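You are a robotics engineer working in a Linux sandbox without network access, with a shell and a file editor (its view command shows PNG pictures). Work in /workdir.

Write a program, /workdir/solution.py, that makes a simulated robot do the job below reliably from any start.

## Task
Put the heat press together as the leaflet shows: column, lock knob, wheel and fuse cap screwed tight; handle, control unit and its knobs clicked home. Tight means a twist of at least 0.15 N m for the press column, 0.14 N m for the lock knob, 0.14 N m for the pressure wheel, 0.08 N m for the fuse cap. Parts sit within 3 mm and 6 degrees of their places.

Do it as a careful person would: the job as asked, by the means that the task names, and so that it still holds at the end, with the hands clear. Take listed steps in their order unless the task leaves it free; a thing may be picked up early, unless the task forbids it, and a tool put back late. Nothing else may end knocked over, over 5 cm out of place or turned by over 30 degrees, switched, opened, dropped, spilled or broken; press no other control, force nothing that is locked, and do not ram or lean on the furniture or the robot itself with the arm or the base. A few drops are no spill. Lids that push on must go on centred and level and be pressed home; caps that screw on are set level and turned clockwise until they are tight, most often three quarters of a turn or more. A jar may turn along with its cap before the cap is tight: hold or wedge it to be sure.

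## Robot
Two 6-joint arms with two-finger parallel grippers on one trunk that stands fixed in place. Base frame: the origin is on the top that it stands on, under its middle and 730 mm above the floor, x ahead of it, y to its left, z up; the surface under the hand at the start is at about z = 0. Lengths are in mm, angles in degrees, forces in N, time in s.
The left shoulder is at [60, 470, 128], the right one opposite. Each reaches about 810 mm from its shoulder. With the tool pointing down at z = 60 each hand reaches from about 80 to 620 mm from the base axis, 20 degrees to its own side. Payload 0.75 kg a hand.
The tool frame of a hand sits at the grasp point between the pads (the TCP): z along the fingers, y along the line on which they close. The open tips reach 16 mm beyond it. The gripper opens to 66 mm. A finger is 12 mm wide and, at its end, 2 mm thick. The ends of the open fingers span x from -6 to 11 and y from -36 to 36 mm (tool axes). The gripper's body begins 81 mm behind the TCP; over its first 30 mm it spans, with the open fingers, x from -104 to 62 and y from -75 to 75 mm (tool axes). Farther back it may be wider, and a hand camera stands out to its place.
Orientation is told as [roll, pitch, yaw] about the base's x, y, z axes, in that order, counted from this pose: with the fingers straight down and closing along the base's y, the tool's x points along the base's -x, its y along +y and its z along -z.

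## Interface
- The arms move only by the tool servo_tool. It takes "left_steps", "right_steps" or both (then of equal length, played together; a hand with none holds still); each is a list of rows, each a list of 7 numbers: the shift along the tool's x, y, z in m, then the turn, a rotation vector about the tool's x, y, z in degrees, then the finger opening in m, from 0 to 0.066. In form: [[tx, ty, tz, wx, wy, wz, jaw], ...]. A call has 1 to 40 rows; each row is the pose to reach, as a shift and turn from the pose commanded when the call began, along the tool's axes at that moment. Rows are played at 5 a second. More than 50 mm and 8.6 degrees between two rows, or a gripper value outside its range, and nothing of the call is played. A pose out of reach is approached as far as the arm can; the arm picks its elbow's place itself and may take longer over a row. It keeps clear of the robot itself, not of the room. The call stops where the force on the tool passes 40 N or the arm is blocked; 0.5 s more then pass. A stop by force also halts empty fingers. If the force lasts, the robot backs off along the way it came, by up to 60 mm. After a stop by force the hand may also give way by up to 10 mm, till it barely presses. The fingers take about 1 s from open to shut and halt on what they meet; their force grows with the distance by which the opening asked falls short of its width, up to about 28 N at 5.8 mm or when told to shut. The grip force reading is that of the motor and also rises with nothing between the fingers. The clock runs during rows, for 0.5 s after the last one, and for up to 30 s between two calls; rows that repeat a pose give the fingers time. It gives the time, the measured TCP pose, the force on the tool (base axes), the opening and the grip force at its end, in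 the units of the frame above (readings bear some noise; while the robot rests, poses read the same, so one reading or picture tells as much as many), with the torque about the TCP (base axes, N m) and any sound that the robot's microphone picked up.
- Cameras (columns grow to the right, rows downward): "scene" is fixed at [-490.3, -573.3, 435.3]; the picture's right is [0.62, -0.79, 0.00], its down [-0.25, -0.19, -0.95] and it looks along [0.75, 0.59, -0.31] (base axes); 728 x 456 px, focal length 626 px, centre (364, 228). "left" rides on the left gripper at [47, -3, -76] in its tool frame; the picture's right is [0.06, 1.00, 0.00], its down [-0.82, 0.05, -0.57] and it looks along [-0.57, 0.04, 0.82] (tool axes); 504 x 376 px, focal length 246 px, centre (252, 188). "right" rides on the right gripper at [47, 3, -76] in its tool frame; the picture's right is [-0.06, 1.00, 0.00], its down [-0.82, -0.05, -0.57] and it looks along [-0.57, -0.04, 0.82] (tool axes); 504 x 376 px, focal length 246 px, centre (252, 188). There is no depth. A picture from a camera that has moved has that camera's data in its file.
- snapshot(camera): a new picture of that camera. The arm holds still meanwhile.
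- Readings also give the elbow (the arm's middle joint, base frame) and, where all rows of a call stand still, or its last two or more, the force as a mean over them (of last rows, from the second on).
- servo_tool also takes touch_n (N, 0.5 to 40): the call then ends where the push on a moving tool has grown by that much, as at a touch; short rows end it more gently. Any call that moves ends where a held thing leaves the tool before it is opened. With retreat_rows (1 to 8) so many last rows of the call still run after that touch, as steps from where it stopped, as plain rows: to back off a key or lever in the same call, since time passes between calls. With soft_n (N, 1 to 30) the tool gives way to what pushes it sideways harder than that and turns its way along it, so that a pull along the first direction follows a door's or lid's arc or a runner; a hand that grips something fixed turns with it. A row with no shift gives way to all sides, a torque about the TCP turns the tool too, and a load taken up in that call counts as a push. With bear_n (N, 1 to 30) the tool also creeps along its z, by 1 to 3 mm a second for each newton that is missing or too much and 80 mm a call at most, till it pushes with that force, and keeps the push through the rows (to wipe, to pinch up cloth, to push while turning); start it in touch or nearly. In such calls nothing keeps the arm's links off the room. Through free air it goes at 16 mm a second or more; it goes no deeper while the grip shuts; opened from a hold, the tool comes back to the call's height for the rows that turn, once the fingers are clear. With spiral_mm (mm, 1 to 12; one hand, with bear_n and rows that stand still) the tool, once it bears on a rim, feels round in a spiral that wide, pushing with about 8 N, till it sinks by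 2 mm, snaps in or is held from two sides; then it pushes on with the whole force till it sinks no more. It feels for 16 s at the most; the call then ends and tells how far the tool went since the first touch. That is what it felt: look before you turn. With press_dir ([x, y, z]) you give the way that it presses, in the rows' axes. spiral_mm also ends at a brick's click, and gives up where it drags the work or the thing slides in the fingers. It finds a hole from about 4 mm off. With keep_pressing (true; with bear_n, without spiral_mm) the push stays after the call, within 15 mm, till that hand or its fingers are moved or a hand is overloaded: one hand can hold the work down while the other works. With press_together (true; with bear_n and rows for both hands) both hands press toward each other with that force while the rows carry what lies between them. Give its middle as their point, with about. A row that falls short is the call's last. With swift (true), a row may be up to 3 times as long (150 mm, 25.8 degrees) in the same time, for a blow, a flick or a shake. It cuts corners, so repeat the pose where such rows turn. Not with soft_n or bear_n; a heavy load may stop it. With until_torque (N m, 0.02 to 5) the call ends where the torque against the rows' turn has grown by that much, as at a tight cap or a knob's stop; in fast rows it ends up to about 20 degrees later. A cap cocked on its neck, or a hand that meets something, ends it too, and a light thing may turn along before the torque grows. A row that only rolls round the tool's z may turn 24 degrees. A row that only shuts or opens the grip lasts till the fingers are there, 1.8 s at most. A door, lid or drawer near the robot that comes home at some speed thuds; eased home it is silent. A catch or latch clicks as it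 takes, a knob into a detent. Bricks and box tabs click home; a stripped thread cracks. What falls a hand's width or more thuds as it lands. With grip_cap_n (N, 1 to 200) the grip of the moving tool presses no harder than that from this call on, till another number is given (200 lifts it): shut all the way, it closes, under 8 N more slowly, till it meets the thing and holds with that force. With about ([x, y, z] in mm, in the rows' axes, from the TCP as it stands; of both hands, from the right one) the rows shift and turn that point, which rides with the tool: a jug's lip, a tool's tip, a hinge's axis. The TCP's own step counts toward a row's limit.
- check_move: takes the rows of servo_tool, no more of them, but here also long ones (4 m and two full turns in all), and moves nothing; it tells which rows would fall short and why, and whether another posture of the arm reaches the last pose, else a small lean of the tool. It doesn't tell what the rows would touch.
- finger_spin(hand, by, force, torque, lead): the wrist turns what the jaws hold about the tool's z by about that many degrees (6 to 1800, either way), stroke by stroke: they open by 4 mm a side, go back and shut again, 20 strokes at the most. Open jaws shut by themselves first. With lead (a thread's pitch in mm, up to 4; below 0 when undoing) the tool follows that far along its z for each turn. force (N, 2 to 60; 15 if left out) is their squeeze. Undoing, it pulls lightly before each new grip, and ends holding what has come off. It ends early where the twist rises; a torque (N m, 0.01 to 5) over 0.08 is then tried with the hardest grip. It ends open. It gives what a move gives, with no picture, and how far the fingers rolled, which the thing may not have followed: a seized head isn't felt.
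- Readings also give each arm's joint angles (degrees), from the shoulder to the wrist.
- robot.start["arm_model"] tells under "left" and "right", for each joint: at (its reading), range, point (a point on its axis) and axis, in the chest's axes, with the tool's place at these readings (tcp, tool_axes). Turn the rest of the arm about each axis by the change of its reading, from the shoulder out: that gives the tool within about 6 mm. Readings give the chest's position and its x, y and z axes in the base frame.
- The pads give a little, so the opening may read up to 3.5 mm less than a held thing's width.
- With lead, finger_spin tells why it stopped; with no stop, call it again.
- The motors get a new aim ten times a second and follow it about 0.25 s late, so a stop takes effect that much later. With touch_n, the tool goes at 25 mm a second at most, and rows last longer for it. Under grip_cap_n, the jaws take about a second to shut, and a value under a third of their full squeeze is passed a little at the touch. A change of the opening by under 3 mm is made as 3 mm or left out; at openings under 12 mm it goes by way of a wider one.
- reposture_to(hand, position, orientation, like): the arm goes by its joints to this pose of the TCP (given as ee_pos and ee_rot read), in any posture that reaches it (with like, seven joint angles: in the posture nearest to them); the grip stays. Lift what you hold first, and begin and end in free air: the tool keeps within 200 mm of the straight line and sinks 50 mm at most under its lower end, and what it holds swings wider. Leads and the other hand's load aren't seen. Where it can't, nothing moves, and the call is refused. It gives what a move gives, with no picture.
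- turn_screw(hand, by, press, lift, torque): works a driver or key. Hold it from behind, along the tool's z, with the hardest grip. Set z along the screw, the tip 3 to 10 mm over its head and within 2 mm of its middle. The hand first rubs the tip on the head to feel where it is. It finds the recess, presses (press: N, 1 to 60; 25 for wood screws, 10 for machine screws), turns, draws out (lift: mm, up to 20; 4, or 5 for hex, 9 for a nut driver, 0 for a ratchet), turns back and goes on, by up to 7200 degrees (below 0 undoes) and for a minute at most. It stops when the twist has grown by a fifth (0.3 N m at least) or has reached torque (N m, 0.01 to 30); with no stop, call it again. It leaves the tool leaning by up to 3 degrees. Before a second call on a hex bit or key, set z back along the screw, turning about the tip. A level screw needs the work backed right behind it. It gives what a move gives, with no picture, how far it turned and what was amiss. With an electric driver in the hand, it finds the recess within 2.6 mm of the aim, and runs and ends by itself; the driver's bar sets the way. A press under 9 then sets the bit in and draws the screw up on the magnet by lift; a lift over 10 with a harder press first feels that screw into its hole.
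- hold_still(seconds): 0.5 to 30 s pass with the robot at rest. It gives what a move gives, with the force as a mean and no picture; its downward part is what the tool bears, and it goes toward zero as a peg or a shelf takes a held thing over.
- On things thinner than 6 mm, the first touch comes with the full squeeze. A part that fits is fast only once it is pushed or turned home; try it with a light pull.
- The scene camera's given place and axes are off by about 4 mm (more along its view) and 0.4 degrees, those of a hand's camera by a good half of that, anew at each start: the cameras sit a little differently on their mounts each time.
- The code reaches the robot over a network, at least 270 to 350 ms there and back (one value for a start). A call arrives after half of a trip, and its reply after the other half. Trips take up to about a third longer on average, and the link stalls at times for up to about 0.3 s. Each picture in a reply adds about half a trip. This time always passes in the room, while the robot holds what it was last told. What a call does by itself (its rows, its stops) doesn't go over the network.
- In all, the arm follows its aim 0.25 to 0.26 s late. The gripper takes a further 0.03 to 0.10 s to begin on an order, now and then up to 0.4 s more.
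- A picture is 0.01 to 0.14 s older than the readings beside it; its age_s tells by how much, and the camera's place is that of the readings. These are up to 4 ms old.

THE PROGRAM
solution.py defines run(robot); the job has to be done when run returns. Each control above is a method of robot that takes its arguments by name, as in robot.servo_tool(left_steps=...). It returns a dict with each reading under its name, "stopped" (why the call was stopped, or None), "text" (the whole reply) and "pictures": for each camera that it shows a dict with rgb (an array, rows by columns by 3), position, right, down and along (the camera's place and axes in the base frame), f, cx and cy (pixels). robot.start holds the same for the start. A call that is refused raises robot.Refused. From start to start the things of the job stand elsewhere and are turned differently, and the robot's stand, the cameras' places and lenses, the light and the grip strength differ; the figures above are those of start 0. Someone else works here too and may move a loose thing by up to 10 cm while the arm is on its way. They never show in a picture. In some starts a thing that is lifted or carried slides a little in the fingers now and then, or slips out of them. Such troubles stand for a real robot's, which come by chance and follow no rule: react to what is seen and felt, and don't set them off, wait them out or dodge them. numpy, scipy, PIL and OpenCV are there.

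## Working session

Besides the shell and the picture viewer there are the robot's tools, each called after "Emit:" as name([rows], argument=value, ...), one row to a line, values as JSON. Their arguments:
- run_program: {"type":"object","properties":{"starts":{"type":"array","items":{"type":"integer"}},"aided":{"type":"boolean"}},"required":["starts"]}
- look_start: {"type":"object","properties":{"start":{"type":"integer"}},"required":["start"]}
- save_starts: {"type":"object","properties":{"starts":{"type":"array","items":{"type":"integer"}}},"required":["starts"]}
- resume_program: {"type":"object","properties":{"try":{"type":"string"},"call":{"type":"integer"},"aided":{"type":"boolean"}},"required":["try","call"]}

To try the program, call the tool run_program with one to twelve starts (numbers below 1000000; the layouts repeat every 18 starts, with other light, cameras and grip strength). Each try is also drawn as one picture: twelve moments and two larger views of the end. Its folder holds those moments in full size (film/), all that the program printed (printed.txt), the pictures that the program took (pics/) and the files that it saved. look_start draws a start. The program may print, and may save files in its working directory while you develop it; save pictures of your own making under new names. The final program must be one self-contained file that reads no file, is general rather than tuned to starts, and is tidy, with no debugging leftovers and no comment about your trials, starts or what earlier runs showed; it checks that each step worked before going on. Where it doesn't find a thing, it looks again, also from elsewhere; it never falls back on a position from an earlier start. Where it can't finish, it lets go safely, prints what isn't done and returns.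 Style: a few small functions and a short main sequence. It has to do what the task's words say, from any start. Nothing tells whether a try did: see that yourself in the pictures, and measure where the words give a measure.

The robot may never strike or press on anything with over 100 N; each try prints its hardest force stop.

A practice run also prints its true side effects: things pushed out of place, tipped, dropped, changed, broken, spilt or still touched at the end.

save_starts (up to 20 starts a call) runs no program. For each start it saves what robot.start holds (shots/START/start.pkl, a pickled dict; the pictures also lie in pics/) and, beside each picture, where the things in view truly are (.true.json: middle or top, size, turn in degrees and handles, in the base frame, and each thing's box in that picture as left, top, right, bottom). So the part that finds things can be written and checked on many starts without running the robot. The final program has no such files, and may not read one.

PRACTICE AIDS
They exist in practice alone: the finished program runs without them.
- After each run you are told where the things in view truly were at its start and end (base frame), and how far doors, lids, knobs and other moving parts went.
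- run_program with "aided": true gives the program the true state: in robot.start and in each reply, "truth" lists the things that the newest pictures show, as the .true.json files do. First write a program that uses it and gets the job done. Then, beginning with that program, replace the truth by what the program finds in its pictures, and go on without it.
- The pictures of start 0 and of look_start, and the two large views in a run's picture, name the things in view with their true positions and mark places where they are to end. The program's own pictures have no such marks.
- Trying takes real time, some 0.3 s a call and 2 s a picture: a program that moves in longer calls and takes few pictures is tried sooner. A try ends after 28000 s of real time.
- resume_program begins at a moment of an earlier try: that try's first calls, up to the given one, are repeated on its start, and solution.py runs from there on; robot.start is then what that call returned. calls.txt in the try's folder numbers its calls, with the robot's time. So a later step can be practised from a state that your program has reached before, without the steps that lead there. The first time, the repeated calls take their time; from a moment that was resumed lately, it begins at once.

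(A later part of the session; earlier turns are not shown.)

```bash
cd /workdir && cat src/i_find.py src/j_main.py; cat dev/e12.py; cat dev/mk.sh
```

```text
# ---------------------------------------------------------------- finding the parts

CHART_SIZE = (320, 620)
CHART_TO_TABLE = np.array([[2., 0, -40], [0, 2, -620], [0, 0, 1]])
CHART_CELLS = np.dstack([*np.indices(CHART_SIZE[::-1])[::-1], np.ones(CHART_SIZE[::-1])])
TELLING_COLOURS = ["teal", "black", "red", "blue", "orange", "gold", "wood"]
SEARCH_ORDER = [*TRAYS, ARM, PAD, HEAD, WHEEL, COLUMN, ROD, FUSE, TUBE, UNIT, PLATEN, TIME_KNOB, HEAT_KNOB,
                SPRING, GRIP, LOCK, CAP]       # what is found is no longer mistaken for a later one
ASKEW = (3, 3, 3, 7, 7, 4)      # the deviations of a part that may rest on an edge
FLOORS = [part.shape[0] for part in (BASE, *TRAYS)]


def colour_share(tints, colour):
    """From 0 to 1, how much rather each tint is this colour than another."""
    if colour not in TELLING_COLOURS:
        return 0 * tints[..., 0]
    light, red, blue = cv2.split(tints)
    likeness = [np.exp(-30 * np.sqrt((light - a) ** 2 + (red - b) ** 2 + (blue - c) ** 2))
                for a, b, c in tint([COLOURS[name] for name in (*TELLING_COLOURS, "pale")])]
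    return likeness[TELLING_COLOURS.index(colour)] / sum(likeness)


def unexplained(scene, view):
    """The pixels that show neither the fingers nor a thing that is known."""
    covered, to_camera = view.hidden.copy(), inverse(view.camera)
    for shape, frame in scene.placed():
        for solid in shape:
            corners = apply(to_camera @ frame, solid.corners)
            if corners[:, 2].min() > 20 and solid not in FLOORS:
                cv2.fillConvexPoly(covered, cv2.convexHull(view.pixels(corners).round().astype(np.int32)), 1)
    return 1 - covered


def chart(scene, views, height, colour):
    """What the views agree on in the level plane at a height: a colour, and the run of edges."""
    total, weights = 0, .3
    for view in views:
        lens = np.vstack([np.c_[view.focal * np.eye(2), view.centre], UP])
        plane = lens @ (inverse(view.camera) @ shift(z=height))[:3, [0, 1, 3]] @ CHART_TO_TABLE
        image, usable = (cv2.warpPerspective(each, np.linalg.inv(plane), CHART_SIZE)
                         for each in (view.image, unexplained(scene, view)))
        depth, tints = (CHART_CELLS @ plane[2]).astype(np.float32), tint(image)
        weight = cv2.erode(usable, np.ones((3, 3))) * (depth > 0) / (1 + np.square(depth / 450) ** 2)
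        dx, dy = (cv2.Sobel(tints, -1, *order) / 4 for order in ((1, 0), (0, 1)))
        xx, xy, yy = channel_sum(dx * dx), channel_sum(dx * dy), channel_sum(dy * dy)
        runs = [xx - yy, 2 * xy] / (xx + yy + 6e-4)
        total, weights = total + weight * [colour_share(tints, colour), *runs], weights + weight
    return total / weights


def stencils(outline):
    """The patterns that a thing with this outline leaves in the three layers of a chart."""
    half = int(norm(outline, axis=1).max() / 2) + 5
    inside = np.zeros((8 * half + 4,) * 2, np.float32)
    cv2.fillConvexPoly(inside, cv2.convexHull((2 * outline + 4 * half + 1.5).round().astype(np.int32)), 1)
    inside = cv2.resize(inside, None, fx=.25, fy=.25, interpolation=cv2.INTER_AREA)
    around = cv2.dilate(inside, cv2.getStructuringElement(cv2.MORPH_ELLIPSE, (7, 7))) - inside
    dy, dx = np.gradient(cv2.GaussianBlur(inside, (0, 0), .8))
    runs = np.array([dx * dx - dy * dy, 2 * dx * dy]) / (dx * dx + dy * dy).sum()
    return inside / inside.sum() - around / around.sum(), *runs


def likely_places(scene, views, shape, attitude, free):
    """Where and how turned a shape in some attitude matches the chart best, with the scores."""
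    main = max(shape, key=lambda solid: np.ptp(solid.corners, axis=0).prod())
    _, y, z = apply(attitude, main.corners).T
    layers = chart(scene, views, z[y > y.max() - .01].max() + 2, main.colour)
    corners = apply(attitude, np.vstack([solid.corners for solid in shape if solid.colour == main.colour]))
    radius = norm(corners[:, :2], axis=1).max()
    yaws = np.arange(0, 180, np.clip(220 // radius, 2, 15)) if radius > 1.1 * corners[:, 1].max() else [0]
    scores = np.array([sum(cv2.filter2D(layer, -1, stencil) for layer, stencil in
                           zip(layers, stencils(apply(turn(z=yaw), corners)[:, :2]))) for yaw in yaws])
    best = scores.max(0) * free
    peaks = (best == cv2.dilate(best, np.ones((15, 15)))) & (best > max(.25, .6 * best.max()))
    for row, column in sorted(zip(*np.nonzero(peaks)), key=lambda cell: -best[cell])[:4]:
        x, y, _ = CHART_TO_TABLE @ (column, row, 1)
        yield best[row, column], shift(x, y) @ turn(z=yaws[scores[:, row, column].argmax()])


def attitudes(scene, part):
    """The ways in which a part may rest on a level surface."""
    if part in scene.in_stand or part not in LEAFLET_ORDER:
        return [np.eye(4)]
    sides = [turn(y=90)] if part.turns > 4 else [turn(x=90), turn(x=-90)][:3 - part.turns]
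    lying = [side @ pose(-part.top / 2) for side in sides]
    return [np.eye(4)] + [shift(z=-apply(each, part.corners)[:, 2].min()) @ each for each in lying]


def guesses(scene, part, views):
    """Poses at which the views suggest a part, each with its score and its deviations."""
    relief, shape = Relief(scene), part.stand if part in scene.in_stand else part.shape
    free = (relief.under(CHART_CELLS.reshape(-1, 3) @ CHART_TO_TABLE.T) < 26).reshape(CHART_SIZE[::-1])
    for attitude in attitudes(scene, part):
        lying = attitude[2, 2] < .5
        for score, place in likely_places(scene, views, shape, attitude, free):
            under, around = (relief.under(apply(place, k * apply(attitude, part.corners))) for k in (.6, 1.15))
            floor = np.median([*under[under < 15], 5]) * (part in LEAFLET_ORDER)
            askew = part.turns > 4 and part not in scene.in_stand and np.ptp(around) > 3
            sigmas = ASKEW if askew else (3, 3, .4, .2, .2, 4)
            ends = part.turns == 1 or (lying and not part.reversible)
            for yaw in range(0, 360, 90 if part is BASE else 180 if ends else 360):
                yield score * (.7 if lying else 1), shift(z=floor) @ place @ turn(z=yaw) @ attitude, sigmas


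def best_views(views, part, frame):
    """The views that show some of a part, the most telling first."""
    def worth(view):
        corners = apply(inverse(view.camera) @ frame, part.corners)
        return view.shows(view.pixels(corners)).mean() ** 2 / corners[:, 2].mean()

    return [view for view in sorted(views, key=worth, reverse=True) if worth(view) > 2e-4]


def locate(scene, part, views):
    """Finds a part in the views, wherever and however it rests. Tells whether it is there."""
    def merit(score, frame, sigmas):
        scene.put(part, frame, sigmas)
        fits = [scene.sight(view, part, learn=False) for view in best_views(views, part, frame)[:3]]
        quality = sum(each.quality * each.count for each in fits) / (sum(each.count for each in fits) + 20)
        judged(part, score, frame, quality)  #D
        stayed = any(norm(apply(frame, part.top / 2) - apply(each, part.top / 2)) < 10 for each in before)
        return quality * score * (quality > .45) * (1.6 if stayed else 1)

    before = [scene.poses.pop(part)] if part in scene.poses else []
    if not views:
        return False
    options = [(.35, frame, ASKEW if frame[2, 3] > 20 else (2, 2, .5, .5, .5, 2)) for frame in before]
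    options += guesses(scene, part, views)
    options = [(merit(*guess), guess) for guess in options]
    scene.poses.pop(part, None)
    best, guess = max(options, key=lambda option: option[0], default=(0, None))
    judged(part)  #D
    if best:
        scene.put(part, *guess[1:])
        for view in best_views(views, part, guess[1])[:3]:
            scene.sight(view, part)
    return best > 0


def look_from(scene, hand, tool):
    hand.jaw = 66
    travel(scene, hand, tool)
    return hand.look()


def survey(scene, swivel=0):
    """Views of the whole work area from high above."""
    postures = [np.array([waist, shoulder, elbow, 0, wrist, swivel]) for waist in (15, 45, 75)
                for shoulder, elbow, wrist in ((-11, 95, 116), (22, 62, 112))]
    return [look_from(scene, hand, hand.frames(q)[-1]) for hand in scene.hands for q in postures]


def close_views(scene, part):
    """Views of a part from nearby, each taken when it is asked for."""
    for hand, tool in viewpoints(scene, apply(scene.poses[part], part.top / 2), 125 + .6 * norm(part.size)):
        yield look_from(scene, hand, tool)


def inspect(scene, part, *others):
    """Sights a part from two sides, and the others along with it. Tells whether it is there."""
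    sightings = 0
    for view in islice(close_views(scene, part), 4):
        for other in others[::-1]:
            scene.sight(view, other)
        sightings += scene.sight(view, part).good
        if sightings == 2:
            break
    return sightings > 0


def calibration_views(scene, hand, target):
    """Views of a target with the wrist in very different postures."""
    views = []
    for lean, roll, spin in ((15, 0, 0), (10, 15, -70), (15, -10, -140), (30, -20, 0), (5, -15, 70), (15, 15, 140)):
        for more in range(0, 50, 5):
            tool = facing(hand, target, 270, lean + more, spin, roll)
            if comfortable(hand.posture(tool)) and tool[2, 3] > 160 and tool[0, 3] < 410:
                views.append(look_from(scene, hand, tool))
                break
    return views


def calibrate(scene, views):
    """Learns the arms' errors and the base's pose from views of it, in two passes."""
    prior = scene.covariance.copy()
    for view in views[::4]:
        scene.sight_fingers(view)
    if not locate(scene, BASE, views):
        return False
    for share in (.3, 1):
        scene.covariance = prior * share
        scene.put(BASE, scene.poses[BASE], (3, 3, .3, .1, .1, 1))
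        for view in views[::4]:
            scene.sight_fingers(view)
        found = [view.hand for view in best_views(views, BASE, scene.poses[BASE]) if scene.sight(view, BASE).good]
    return all(found.count(hand) > 2 for hand in scene.hands)


def find_all(scene):
    """Surveys the table, tunes the arms on the base and finds the trays and the loose parts."""
    for swivel in (0, 60, -60):
        views = survey(scene, swivel)
        scene.poses.pop(BASE, None)
        for _, frame, _ in islice(guesses(scene, BASE, views), 1):
            views += [view for hand in scene.hands[::-1] for view in calibration_views(scene, hand, frame[:3, 3])]
        if calibrate(scene, views):
            break
    else:
        raise Trouble("the base is not to be seen")
    scene.fixtures.append((LEAFLET, shift(y=scene.poses[BASE][1, 3])))
    surveyed(views)  #D
    for part in SEARCH_ORDER:
        locate(scene, part, views[:12])


def find(scene, part):
    """Makes sure from nearby where a part is; if it has gone, surveys the table for it."""
    for swivel in (0, 70, -70, 140, None):
        if part in scene.poses and locate(scene, part, list(islice(close_views(scene, part), 2))):
            return
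        if swivel is not None:
            locate(scene, part, survey(scene, swivel))
    raise Trouble(f"the {part.name} is not to be seen")


# ---------------------------------------------------------------- the job

def bring(scene, part):
    """Takes a part to its seat, changing hands or grip on the way if need be."""
    for _ in range(4):
        find(scene, part)
        plan, final = plan_move(scene, part)
        hand = plan.hand
        P("#####", part.name, hand.side, "cost %.0f lean %.0f" % (plan.cost, angle_between(plan.grasp[:3, 2], -UP)), final or plan.goal[:3, 3])  #D
        pick(scene, part, plan)
        hand.heard = ""
        (insert if final else set_down)(scene, hand, plan.goal)
        if final and part.pressed and part is not FUSE:
            hand.push(hand.grasp[:3, 3])
        let_go(scene, hand, part)
        if final:
            scene.fitted.append(part)
            scene.fast |= {part} if part.pressed and hand.clicked else set()
            return
    raise Trouble(f"no grip brings the {part.name} to its place")


def check_seated(scene, part, height):
    """Looks whether a part is in its place, or no more than so high above it."""
    scene.disturb()
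    scene.loosen(part, spread((.1, .1, 1.5, .1, .1, .1)))
    there, miss = inspect(scene, part, *part.bearers), scene.miss(part)
    P("   seated?", there, miss, tstr(_robot[0], part.name), tmiss(part))  #D
    if not there or norm(miss[:2]) > 3.5 or miss[2] > height + 3 or norm(miss[3:]) > 6:
        if part not in scene.fast:
            scene.fitted.remove(part)
        raise Trouble(f"the {part.name} does not sit in its place")
    middle, along = apply(scene.poses[part], part.top / 2), scene.poses[part][:3, 0]
    scene.put(part, pose(middle - part.top / 2) @ turn(z=heading(along)), (.6, .6, .5, .4, .4, .5))


def install(scene, part):
    """Puts a part in its place and makes it fast there."""
    if part not in scene.fitted:
        bring(scene, part)
    if part is FUSE:        # in its holder it can be felt, but not seen
        return press_home(scene, part)
    if (part.pressed or part.twist) and part not in scene.fast:
        check_seated(scene, part, part.rest)
        (press_home if part.pressed else screw_tight)(scene, part)
    check_seated(scene, part, 0)


def back_off(scene):
    """Puts down what is held, and takes the hands up and away."""
    for hand in scene.hands:
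        if hand.load and not hand.grips(hand.load):
            hand.load = None
        if not hand.load and norm((hand.tool - PARKED[hand.side])[:3, 3]) < 50:
            continue
        if not hand.load:
            hand.set_jaw(hand.width + 10)
        if within_range(hand.posture(shift(z=40) @ hand.tool)):
            hand.line(shift(z=40) @ hand.tool)
        if part := hand.load:
            set_down(scene, hand, hand.source)
            let_go(scene, hand, part)
        park(scene, hand)


def persist(scene, step, *arguments):
    """Tries a step up to five times."""
    for hand in scene.hands:
        hand.shunned = []
    for attempt in range(5):
        try:
            if attempt:
                back_off(scene)
            return step(scene, *arguments)
        except Trouble as trouble:
            P("!!!!! TROUBLE", _robot[0].n, trouble)  #D
            if attempt == 4:
                raise


def run(robot):
    scene, to_do = Scene(robot), list(LEAFLET_ORDER)
    try:
        persist(scene, find_all)
        for part in LEAFLET_ORDER:
            persist(scene, install, part)
            to_do.remove(part)
            if part in (LOCK, CAP):
                persist(scene, square_head)
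    except Trouble as trouble:
        print(f"Gave up: {trouble}. Not fitted: {', '.join(part.name for part in to_do) or 'nothing'}.")
    with suppress(Trouble):
        persist(scene, back_off)


RESUME=None
def guarded(f,*a):
    try: f(*a); return True
    except Exception:
        import traceback; P(traceback.format_exc()[-900:])
def run(robot):
    robot,scene=begin(robot,RESUME); t0=_time.time()
    if not RESUME:
        if not guarded(find_all,scene): return
        for h in scene.hands: P(h.errors)
        checkpoint(scene,'found')
    bad=False
    for part in LEAFLET_ORDER:
        if part in scene.fitted or bad and PARTS.index(part)<PARTS.index(UNIT): continue
        if not guarded(persist,scene,install,part):
            P('!!!!! GAVE UP',part.name)
            if PARTS.index(part)>=PARTS.index(UNIT) or not guarded(persist,scene,back_off): break
            bad=True; continue
        if part in (LOCK,CAP) and LOCK in scene.fitted and not guarded(persist,scene,square_head): P('!!!!! GAVE UP squaring')
        checkpoint(scene,part.name+' real %d cpu %d'%(_time.time()-t0,_time.process_time()))
    else: P('ALL DONE')
    guarded(persist,scene,back_off); import resource; P("RSS",resource.getrusage(0).ru_maxrss//1024)
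#!/bin/bash
# usage: dev/mk.sh [dev files...]  -> solution.py = src/* + hooks + files ; always refreshes dev/lib.py (src + hooks)
cd /workdir; cat src/*.py dev/hooks.py > dev/lib.py; cat dev/lib.py "$@" > solution.py; python3 -m py_compile solution.py
```

```bash
cd /workdir && cat dev/hooks.py dev/off.py dev/ed.py dev/seg.sh dev/at.sh dev/sum.sh dev/pecks.py
```

```text
# ======== dev hooks (not part of the final program)
import pickle as _pk, time as _time, os as _os
np.set_printoptions(suppress=True,linewidth=220,precision=2)
_out=None
def P(*a):
    global _out
    if _out is None: _out=open('out.txt','w')
    print(*a,file=_out,flush=True)
_scene=[]
class Rec:
    def __init__(s,r): s._r=r; s.start=r.start; s.Refused=r.Refused; s.n=0; s.log=[('start',{},r.start)]; s.truth={t['name']:t for t in r.start.get('truth') or []}
    def __getattr__(s,k):
        f=getattr(s._r,k)
        def g(**kw):
            s.n+=1
            if k=='snapshot' and _scene: _os.makedirs('ck',exist_ok=True); save((_scene[0],s.truth,s.n-1),'ck/%d.pkl'%(s.n-1))
            try: d=f(**kw)
            except s.Refused as e: P('   REFUSED',s.n,k,str(e)[:300]); raise
            s.truth.update({t['name']:t for t in d.get('truth') or []})
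            x=[l for l in d['text'].split('\n') if not l.startswith(('right_','left_','chest','left joints','right joints','truth','time_s','taken','stops so far'))]
            if x: P('   [%d %s t=%s]'%(s.n,k,d.get('time_s')),' / '.join(x)[:400])
            return d
        return g
    def __reduce__(s): return (dict,())
    def dump(s): _pk.dump(s.log,open('rec.pkl','wb'))
def tpose(robot,name):
    t=robot.truth[name]; return shift(t['centre'][0],t['centre'][1],t['foot_top_z'][0])@turn(z=t['yaw'])
def tstr(robot,name):
    t=robot.truth.get(name); return t and '%s %s yaw %s tilt %s z %s'%(name,t['centre'],t['yaw'],t['tilt'],t['foot_top_z'])
def overlay(view,items,s=2,crop=(0,0,504,260),others=(),text=''):
    im=view.image*(1-.5*(cv2.morphologyEx(view.hidden,cv2.MORPH_GRADIENT,np.ones((2,2)))[...,None]*np.array([-4,1,1])))
    im=cv2.resize(np.clip(im,0,255).astype(np.uint8),None,fx=s,fy=s,interpolation=cv2.INTER_CUBIC); C=inverse(view.camera)
    for i,(shape,T) in enumerate(items):
        o=visible_outline(view,shape,C@T,[(a,C@b) for a,b in list(others)+items[:i]+items[i+1:]])
        if len(o.points)<2: continue
        g,sc=nearest_edges(view,o,1.5)
        for uv,a,b in zip(o.pixels,g,sc): cv2.circle(im,tuple(np.round(((uv+.5)*s-.5)*8).astype(int).tolist()),6,(0,255,0) if b>.25 and abs(a)<1 else (255,0,255),-1,cv2.LINE_AA,3)
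    im=im[int(crop[1]*s):int(crop[3]*s),int(crop[0]*s):int(crop[2]*s)].copy()
    if text: cv2.rectangle(im,(0,0),(7*len(text),13),(0,0,0),-1); cv2.putText(im,text,(1,10),0,.38,(255,255,0))
    return im
def sheet(ims,cols=2,out='view/m.png'):
    ims=list(ims)
    while len(ims)%cols: ims.append(ims[0]*0)
    cv2.imwrite(out,np.vstack([np.hstack(ims[i:i+cols]) for i in range(0,len(ims),cols)])[...,::-1])
def _vget(s): d=dict(s.__dict__); d['image']=np.clip(d['image']*.85+.5,0,255).astype(np.uint8); return d
def _vset(s,d): s.__dict__.update(d); s.image=d['image'].astype(np.float32)/np.float32(.85)
View.__getstate__=_vget; View.__setstate__=_vset
class _Pk(_pk.Pickler):
    def persistent_id(s,o): return o.__name__ if isinstance(o,type) and globals().get(o.__name__) is o and o.__module__==View.__module__ else None
class _Un(_pk.Unpickler):
    def persistent_load(s,n): return globals()[n]
def save(o,f): _Pk(open(f,'wb')).dump(o)
def load(f): return _Un(open(f,'rb')).load()

_T={'base':'heat press base'}; _shots=[]; _robot=[None]
def truepose(part):
    t=_robot[0].truth.get(_T.get(part.name,part.name))
    if t is None: return None
    if t['tilt']>60: return pose(t['centre'])@turn(y=90)@pose(-part.top/2)
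    return shift(t['centre'][0],t['centre'][1],sum(t['foot_top_z'])/2-t['size'][2]/2)@turn(z=t['yaw']+(90 if part in(ARM,UNIT) else 0))
def pstr(T): return '(%.1f %.1f %.1f) yaw %.1f tilt %.1f'%(*T[:3,3],heading(T[:3,0]),angle_between(T[:3,2],UP))
def seen(scene,view,part,guess,result,what='see'):
    r=_robot[0]; t=r.truth.get(_T.get(part.name,part.name)); T=scene.poses.get(part,result.pose)
    tr=' err %s tilt %s/%.1f'%(np.round(apply(T,(0,0,t['size'][2]/2))-t['centre'],1),t['tilt'],angle_between(T[:3,2],UP)) if t else ''
    P(' %d %s %s q%.2f n%d d%s%s'%(r.n,what,part.name,result.quality,result.count,np.round(to_twist(inverse(guess)@result.pose),1),tr))
    _os.makedirs('o',exist_ok=True)
    cv2.imwrite('o/%04d_%s_%s.jpg'%(r.n,what,part.name.split()[-1]),overlay(view,[(scene.shape(part),result.pose)],1.5,(0,0,504,300),text='%d %s %s %.2f'%(r.n,what,part.name,result.quality))[...,::-1])
def _pid(s,o):
    if isinstance(o,Part): return 'part:'+o.name
    return o.__name__ if isinstance(o,type) and globals().get(o.__name__) is o and o.__module__==View.__module__ else None
_Pk.persistent_id=_pid
_Un.persistent_load=lambda s,n: next(p for p in PARTS if p.name==n[5:]) if n.startswith('part:') else globals()[n]
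def checkpoint(scene,tag):
    r=_robot[0]; P('== CHECKPOINT',tag,'call',r.n); _os.makedirs('ck',exist_ok=True); save((scene,r.truth,r.n),'ck/%d.pkl'%r.n)
def begin(robot,resume=None):
    robot=_robot[0]=Rec(robot)
    if not resume: _scene[:]=[Scene(robot)]; return robot,_scene[0]
    scene,robot.truth,robot.n=load('/workdir/runs/%s/ck/%d.pkl'%resume)
    for h in scene.hands: h.robot=robot; h.__dict__.setdefault('trim',np.zeros(6))
    _scene.append(scene); return robot,scene

def played(h,rows):
    with open('plays.txt','a') as f: print(_robot[0].n,SIGN[h.side],PARTS.index(h.load) if h.load else 0,*np.round(np.r_[rows[max(len(rows)-5,0)],rows[-1],h.q,h.force,h.torque],3),file=f)
_ms=[]
def settling(miss,k,tol):
    if k==0: _ms.clear()
    _ms.append('%.1f'%norm(miss))
    if norm(miss)<tol and k>0 or k==7: P('   settle',*_ms)
_tw=[]
def twisting(h,end):
    _tw.append('%.2f/%.1f'%(-h.torque@h.tool[:3,2],abs(h.command[5]-h.q[5])))
    if end: P('   %d twist'%_robot[0].n,*_tw,'w',h.width); _tw.clear()
def tmiss(part):
    a,b=truepose(part),truepose(part.carrier)
    return '' if a is None or b is None else 'TRUE miss %s'%(a-b@part.seat)[:3,3].round(1)
_jd=[]
def judged(part,score=None,frame=None,quality=None):
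    if score is not None: return _jd.append((quality*score,score,quality,frame))
    P(' %d locate %s:'%(_robot[0].n,part.name),' | '.join('%.2f s%.2f q%.2f (%.0f %.0f) %s%.0f'%(m,s,q,*apply(T,part.top/2)[:2],'U' if T[2,2]>.5 else 'L',heading(T[:3,0] if T[2,2]>.5 else T[:3,2])) for m,s,q,T in sorted(_jd,key=lambda j:-j[0])[:3])); _jd.clear()
def surveyed(views): save((views[:12],views[12:],_robot[0].truth),'survey.pkl')
import sys; sys.path.insert(0,'/workdir/dev')
import lib,json,glob,re,os
from lib import *
lib.P=print; lib.seen=lambda *a:None; lib.judged=lambda *a:None
def ck(run,name):
    for l in open('/workdir/runs/%s/out.txt'%run):
        if l.startswith('== CHECKPOINT '+name): n=int(l.split()[-1]); return load('/workdir/runs/%s/ck/%d.pkl'%(run,n))[0],n
    return None,None
def snaps(run): return [int(l.split()[0]) for l in open('/workdir/runs/%s/calls.txt'%run) if 'snapshot' in l]
def view_at(run,scene,call,width=66):
    f=sorted(glob.glob('/workdir/runs/%s/pics/*.json'%run),key=lambda f:int(f.split('/')[-1].split('_')[0]))[snaps(run).index(call)+3]; pic=json.load(open(f)); pic['rgb']=cv2.imread(f[:-4]+'png')[...,::-1]
    h=scene.hands['right' in f.split('/')[-1]]; h.width=width
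    return View(h,pic,joint_angles(h.side,picture_pose(pic)@inverse(h.given_mount)))
def calls(run,what): return sorted({int(l.split()[0]) for l in open('/workdir/runs/%s/out.txt'%run) if re.match(r' \d+ '+what,l)})
def runs(*p): return sorted(os.path.basename(d) for a in p for d in glob.glob('/workdir/runs/%s*'%a))
import re
def sub(f,*pairs):
    p='/workdir/'+(f if '/' in f else __import__('glob').glob('src/'+f+'_*.py',root_dir='/workdir')[0]); s=open(p).read()
    for a,b in zip(pairs[::2],pairs[1::2]):
        assert a in s,(f,a); s=s.replace(a,b)
    open(p,'w').write(s)
def fn(f,new):
    """replace a def (top level or method) by name"""
    p='/workdir/'+(f if '/' in f else __import__('glob').glob('src/'+f+'_*.py',root_dir='/workdir')[0]); s=open(p).read()
    new=new.strip('\n'); ind,name=re.match(r'( *)def (\w+)',new).groups()
    m=re.search(r'^%sdef %s\(.*?\n(?=\n*^ {0,%d}\S|\n*\Z)'%(ind,name,len(ind)),s,re.S|re.M); assert m,name
    open(p,'w').write(s[:m.start()]+new+'\n'+s[m.end():])
#!/bin/bash
# dev/seg.sh RUN 'start pattern' 'end pattern' [grep -E filter] : first such segment, compact
awk -v a="$2" -v b="$3" '$0~a{p=1} p{print} p&&$0~b{exit}' /workdir/runs/$1/out.txt | grep -E "${4:-.}" | sed 's/  */ /g; s/\[ /[/g; s/ \]/]/g; s/-0\. /0 /g; s/-0\.\]/0]/g; s/\. / /g; s/\.\]/]/g' | cut -c1-${5:-150}
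#!/bin/bash
# dev/at.sh RUN pattern before after [filter] [width]
grep -m1 -B$3 -A$4 -E "$2" /workdir/runs/$1/out.txt | grep -E "${5:-.}" | sed 's/  */ /g; s/\[ /[/g; s/ \]/]/g; s/-0\. /0 /g; s/-0\.\]/0]/g; s/\. / /g; s/\.\]/]/g' | cut -c1-${6:-130}
#!/bin/bash
cd /workdir; date
for d in runs/$1*; do echo "--- $d: $(grep -c CHECKPOINT $d/out.txt) ck, $(grep CHECKPOINT $d/out.txt | tail -1 | cut -c15-)"; grep -E "^(!!|ALL|[A-Za-z<].*(Error|Trouble))|stopped|REFUSED|travel risk|heard: [^s]" $d/out.txt | sed 's/(the readings are.*//; s/the force on the tool passed its limit/force/' | cut -c1-130 | head -${2:-8}; done
import sys,re,glob
for d in sorted(sum((glob.glob('/workdir/runs/%s*'%a) for a in sys.argv[1:]),[])):
    o=[];cur=None
    for l in open(d+'/out.txt'):
        if l.startswith('#####'):
            m=re.match(r'##### (.*) (left|right) cost (\d+) lean (\d+) (.*)',l); w=m[1].split(); cur=[w[0] if w[-1]=='knob' else w[-1],m[4],0,'' if m[5]=='True' else '>']; o.append(cur)
        elif 'peck' in l: cur[2]+=1
        elif 'TROUBLE' in l and cur: cur[3]+='!'
        elif l.startswith('   press ') and cur: cur[3]+='p'
        elif 'SLID' in l: cur[3]+='s'
    print(d.split('/')[-1],' '.join('%s%s:%s%s'%(n[:4],'/'+le if le!='0' else '',p or '',x) for n,le,p,x in o))
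```

```bash
cd /workdir && python3 dev/pecks.py 034; ls runs/034_start23 | head -30
```

```text
034_start18 colu:1 tube:1 plat:1s pad:1 head:1!!!!! unit:> unit/30:3sp fuse/30:2p time/30:1 heat/20:1p cap/30:1
034_start19 colu:1 tube/10:1 plat:8s pad:1 head:1 spri:1 arm:4 whee/40:1 lock/40:1 rod/50:1! grip/60:9!!!! unit/40:1p fuse/30:1p time/40:1 heat/10:1 cap/30:1
034_start21 colu:1 tube:1!!!!! unit/10:1 fuse/20:1p time/10:1 heat/10:1 cap/20:1! cap:9! cap:9! cap:9! cap:9!
034_start23 colu/20:1 tube/30:! tube/30:! tube/20:9s! tube/30:! tube/30:! unit/10:9! unit/10:9s! unit/10:9s! unit/10:9!s unit/10:9!
034_start25 colu/20:1 tube/30:1 plat:9sss! plat:9ss! plat:9ssss!s plat:9sss!s plat:9! unit:2 fuse:1p time:1p heat/10:1 cap:1p
034_start26 colu:1 tube/10:1 plat:1ss pad:1 head:1 spri:1 arm:2 whee/40:1 lock/20:5s rod/50:1 grip/50:! grip/60:1 unit:1 fuse/10:1p!p!p!p!p!
034_start29 colu:1 tube:1 plat:! plat:! plat:! plat/20:! plat/20:! unit/20:2 fuse/30:1p time/20:1p heat/10:9! heat/20:1p!p!p cap/30:9! cap/30:9! cap/30:9! cap/30:9! cap/30:9s!
034_start35 colu:1 tube:1 plat:1 pad:1 head/10:1 spri/10:1 arm:4 whee/20:1 lock/40:! lock/40:! lock/40:! lock/40:! lock/40:2 rod/30:1 grip/60:2 unit:> unit/10:9s!! unit:2 fuse:> fuse:1p time/40:1 heat/20:1 cap:> cap:1s
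calls.txt
ck
film
film.png
o
out.txt
pics
plays.txt
printed.txt
solution.py
survey.pkl
```

```bash
cd /workdir && dev/seg.sh 034_start23 '##### control unit' 'TROUBLE' . 160 | head -70
```

```text
##### control unit right cost 22 lean 10 True
 362 see control unit q0.81 n415 d[0.5 0.7 0 -0.2 0.4 0] err [-0.2 4.9 -0.5] tilt 0/0.3
 366 see control unit q0.90 n459 d[0.1 0.2 0.3 -0.2 0.2 0] err [-0.2 4.9 -0.4] tilt 0/0.2
 at grasp [0 -0.87 0.49 -0.09 0.08 -0.37]
 width 55.4
 369 load control unit q0.86 n504 d[-0.1 -0.3 -0.1 -0.1 0.2 -0.4] err [-0.2 4.5 0.2] tilt 0/0.5
 371 load control unit q0.88 n484 d[0.1 0 0 0 -0.2 0] err [-0.8 3.3 -0.9] tilt 1/0.4
 371 see base q0.60 n19 d[-0.2 -1.1 0.5 0 0 0] err [-0.6 5.2 -0.7] tilt 0/0.2
 settle 1.0 0.4 0.9 0.6 1.0 0.9 1.0 1.6
 384 load control unit q0.88 n470 d[-0.4 0 0 0 0.8 0.1] err [-1.9 2.1 -0.8] tilt 1/0.9
 dipped to 6.2/0.5 [0.86 0.39 5.7]
 peck 0 stuck at 6.2 [0.85 0.37 6.69] [-3.8 -12.1 9.1]
 388 load control unit q0.91 n484 d[0 -0.1 0 -0.2 0 0] err [-1.1 2.7 -0.9] tilt 2/2.0
 388 see base q0.56 n15 d[-0.1 -0.4 0.4 0 0 0] err [-0.6 5.2 -0.7] tilt 0/0.2
 settle 1.0 0.7 0.2
 395 load control unit q0.89 n472 d[-0.5 0.1 0 0.1 1.1 0] err [-1.6 2.4 -0.8] tilt 0/0.6
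 dipped to 6.0/0.2 [0.66 -0.05 5.67]
 peck 1 stuck at 6.0 [0.21 -0.48 6.65] [0.5 0.6 19.4]
 400 load control unit q0.90 n482 d[0 0 0 0 0 0] err [-1.8 2.5 -0.8] tilt 1/1.3
 400 see base q0.00 n3 d[-0.1 0.1 0 0 0 0] err [-0.6 5.2 -0.7] tilt 0/0.2
 settle 0.7 0.2
 405 load control unit q0.87 n475 d[-0.1 0 0 0 0.2 0] err [-1.6 2.5 -0.8] tilt 1/0.9
 dipped to 6.1/0.0 [1.12 1.86 5.66]
 peck 2 stuck at 6.1 [1.18 2.69 6.65] [-4.4 -9.3 10.2]
 409 load control unit q0.90 n491 d[0 0 0 0 0.1 0] err [-1.8 2.8 -0.8] tilt 1/1.7
 409 see base q0.40 n14 d[-0.1 -0.1 0.2 0 0 0] err [-0.6 5.2 -0.7] tilt 0/0.2
 settle 1.2 0.5 0.2
 417 load control unit q0.86 n481 d[-0.4 0.1 0 0.2 0.8 0] err [-2.1 2.3 -0.9] tilt 1/0.9
 dipped to 6.1/0.1 [1.29 2.22 5.62]
 peck 3 stuck at 6.1 [1.9 1.38 6.61] [-0.9 -6.8 14.7]
 421 load control unit q0.88 n493 d[0 -0.1 0 -0.1 0 0] err [-1.5 2 -1.1] tilt 1/1.4
 421 see base q0.53 n14 d[-0.1 0 0 0 0 0] err [-0.6 5.2 -0.7] tilt 0/0.2
 settle 1.2 1.7 0.6 1.2 0.4 0.7 1.1 1.6
 435 load control unit q0.84 n494 d[-0.9 -0.1 0 -0.1 1.7 0.1] err [-1.4 2.3 -1] tilt 1/0.9
 dipped to 5.9/0.1 [1.74 1.2 5.45]
 peck 4 stuck at 5.9 [0.55 1.39 6.44] [1 0.7 15.9]
 439 load control unit q0.85 n499 d[0 -0.1 0 -0.1 0 0] err [-1.8 2.5 -0.3] tilt 1/1.7
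 439 see base q0.62 n15 d[-0.1 -0.1 0.1 0 0 0] err [-0.6 5.2 -0.7] tilt 0/0.2
 settle 1.2 1.3 0.6 0.5 0.7 0.3
 450 load control unit q0.84 n504 d[-0.8 0 0 0 1.5 0.1] err [-1.8 2.5 -0.9] tilt 1/0.9
 dipped to 6.1/-0.1 [0.97 1.95 5.6]
 peck 5 stuck at 6.1 [2.09 2.65 6.59] [-4.8 -13.9 8.9]
 455 load control unit q0.85 n513 d[0 0 0 0 0.1 0] err [-1.3 2.5 -0.6] tilt 2/2.1
 455 see base q0.70 n19 d[0 0.1 -0.1 0 0 0] err [-0.6 5.2 -0.7] tilt 0/0.2
 settle 0.9 0.4 0.2
 463 load control unit q0.83 n515 d[-0.6 -0.1 0 -0.1 1.2 0] err [-1.2 2 -1] tilt 0/0.7
 dipped to 5.8/0.1 [0.9 0.55 5.43]
 peck 6 stuck at 5.8 [0.51 -0.89 6.41] [0.4 3 19.4]
 467 load control unit q0.84 n505 d[0 0 0 0.1 0 0] err [-2.1 2 -0.8] tilt 1/1.7
 467 see base q0.00 n3 d[0 0 0 0 0 0] err [-0.6 5.2 -0.7] tilt 0/0.2
 settle 0.8 0.9 1.1 1.6 1.3 1.2 1.2 0.5
 481 load control unit q0.85 n516 d[-0.4 0 0 0.1 0.7 0] err [-2.1 2.2 -1] tilt 1/0.9
 dipped to 6.0/-0.2 [2.46 3.05 5.48]
 peck 7 stuck at 6.0 [1.71 4.44 6.46] [-5.3 -13.4 9]
 485 load control unit q0.85 n512 d[0 0 0 -0.1 0.1 0] err [-2.2 2.5 -0.8] tilt 2/1.9
 485 see base q0.61 n17 d[0 0 0 0 0 0] err [-0.6 5.2 -0.7] tilt 0/0.2
 settle 2.3 0.2
 491 load control unit q0.85 n523 d[-0.1 0 0 0 0.2 0] err [-1.7 1.9 -1.2] tilt 0/0.5
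 dipped to 6.4/-0.0 [1.28 1.53 6.24]
 peck 8 stuck at 6.4 [2.86 0.93 7.22] [0 4.8 14.4]
!!!!! TROUBLE 495 the control unit does not go into its place
```

```bash
cd /workdir && awk '/##### control unit/{c++} c==2{print} c==2&&/TROUBLE/{exit}' runs/034_start35/out.txt | sed 's/  */ /g; s/\[ /[/g; s/ \]/]/g; s/-0\. /0 /g; s/\. / /g' | cut -c1-150 | head -50
```

```text
##### control unit left cost 24 lean 10 True
 911 see control unit q0.87 n415 d[-0.3 -0.5 -0.2 0 0.2 0.] err [-6.4 -4.3 -0.6] tilt 0/0.1
 916 see control unit q0.82 n502 d[0.2 -0.4 -0.3 0 0.3 0.] err [-6.3 -4.2 -0.6] tilt 0/0.1
 at grasp [-0.58 1.51 -0.14 0.28 0.58 0.02]
 width 55.4
 919 load control unit q0.86 n494 d[0.2 0.2 -0.2 -0.3 0.1 0.1] err [-6.8 -3.6 0.1] tilt 1/0.4
 921 load control unit q0.92 n478 d[0 -0.1 0 -0.2 -0.1 0.1] err [-6.8 -4.8 0.6] tilt 1/0.3
 921 see base q0.00 n0 d[0.1 -0.1 0 0 0 0.] err [-7.7 -4.3 -0.5] tilt 0/0.1
 settle 1.5 2.0 1.0 1.2 0.7 2.3 0.3
 933 load control unit q0.85 n517 d[-1.2 0 0 0 2.2 0.1] err [-6.5 -4.3 0.4] tilt 2/1.9
 dipped to 6.6/0.5 [0.23 -1.09 5.91]
 peck 0 stuck at 6.6 [0.36 -1.13 6.92] [-13.6 12.4 10.]
 936 load control unit q0.90 n494 d[0 0 0 0 0 -0.] err [-6.4 -4.8 0.1] tilt 2/2.3
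 936 see base q0.50 n1 d[0 -0.1 0 0 0 0.] err [-7.7 -4.3 -0.5] tilt 0/0.1
 settle 0.8 2.4 0.1
 943 load control unit q0.85 n523 d[-0.3 -0.1 0 -0.1 0.6 0.1] err [-6.5 -4.6 -0.7] tilt 0/0.4
 dipped to 7.0/0.6 [2.19 -0.48 6.82]
 peck 1 stuck at 7.0 [1.88 -0.92 7.83] [-10.9 11 9.9]
 946 load control unit q0.91 n519 d[0 0 0 0 0 -0.] err [-6.6 -4.8 0.4] tilt 1/1.0
 946 see base q0.50 n1 d[-0.1 0 0.1 0 0 -0.] err [-7.7 -4.3 -0.5] tilt 0/0.1
 settle 0.8 2.8 1.2 0.2
 954 load control unit q0.83 n524 d[-0.2 0 0 0 0.4 0.] err [-6.3 -4 -0.2] tilt 1/0.7
 dipped to 7.5/1.0 [1.66 -0.13 7.38]
 peck 2 stuck at 7.5 [1.87 0.68 8.39] [-10.3 10 6.8]
 958 load control unit q0.91 n520 d[0 0 0 0 0 -0.] err [-6.7 -4 0.7] tilt 1/1.1
 958 see base q0.50 n3 d[0 -0.2 0.1 0 0 0.] err [-7.7 -4.3 -0.5] tilt 0/0.1
 settle 1.5 1.5 1.7 1.7 0.8 1.2 1.8 1.5
 972 load control unit q0.82 n530 d[-0.6 0 0 0 1 0.1] err [-6.8 -4.8 0.1] tilt 1/1.5
 dipped to 7.9/1.5 [1.28 -0.33 7.68]
 peck 3 stuck at 7.9 [2.04 -1.19 8.69] [0.4 -0.9 15.2]
 975 load control unit q0.91 n530 d[0 0 0 0 0 0.] err [-7.2 -4.9 0.8] tilt 1/1.3
 975 see base q0.67 n2 d[0.1 -0.3 0.1 0 0 0.] err [-7.7 -4.3 -0.5] tilt 0/0.1
 settle 1.4 0.8 0.5 0.6 1.0 1.2 1.2 1.0
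 989 load control unit q0.80 n531 d[-0.1 0 0 0 0.2 0.] err [-6.2 -4.7 0.2] tilt 3/3.0
 dipped to 5.7/1.9 [0.96 0.62 4.74]
 peck 4 stuck at 5.7 [-0.09 0.79 5.75] [-4.5 4.1 1.8]
 993 load control unit q0.85 n531 d[0 0 0 0 0 0.] err [-7.2 -4.3 -0.] tilt 2/2.1
 993 see base q0.67 n2 d[0 -0.4 0.1 0 0 0.] err [-7.7 -4.3 -0.5] tilt 0/0.1
 settle 2.3 1.5 0.5 0.7 1.2 0.9 0.8 1.6
 1006 load control unit q0.83 n538 d[-1.1 0 0 0 1.9 0.1] err [-7 -4.5 -0.3] tilt 3/3.0
 dipped to 8.4/-0.3 [1.85 0.28 8.22]
 peck 5 stuck at 7.7 [3.12 0.96 9.23] [0.8 -1.1 16.9]
 1010 load control unit q0.89 n534 d[0 0 0 0 0 0.] err [-6.4 -4.2 0.8] tilt 3/2.9
 1010 see base q0.67 n2 d[0 -0.3 0.1 0 0 0.] err [-7.7 -4.3 -0.5] tilt 0/0.1
 settle 1.1 1.8 0.4 1.7 0.9 0.7 1.4 0.5
 1023 load control unit q0.81 n546 d[-1.1 0 0 0 2 0.1] err [-6.6 -4.4 0.2] tilt 2/2.1
 dipped to 8.0/1.7 [2.18 -0.4 7.78]
 peck 6 stuck at 8.0 [1.93 -1.86 8.79] [-13.1 15.2 5.7]
 1026 load control unit q0.85 n546 d[0 0 0 0 0 0.] err [-7.3 -5 -0.2] tilt 2/2.1
 1026 see base q0.67 n2 d[0.1 -0.4 0.1 0 0 0.] err [-7.7 -4.3 -0.5] tilt 0/0.1
```

```bash
cd /workdir && python3 dev/mont.py runs/034_start23/o/0371_see_base.jpg runs/034_start23/o/0388_see_base.jpg runs/034_start35/o/0921_see_base.jpg runs/034_start35/o/0936_load_unit.jpg -c 2
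```

```text
(no output)
```

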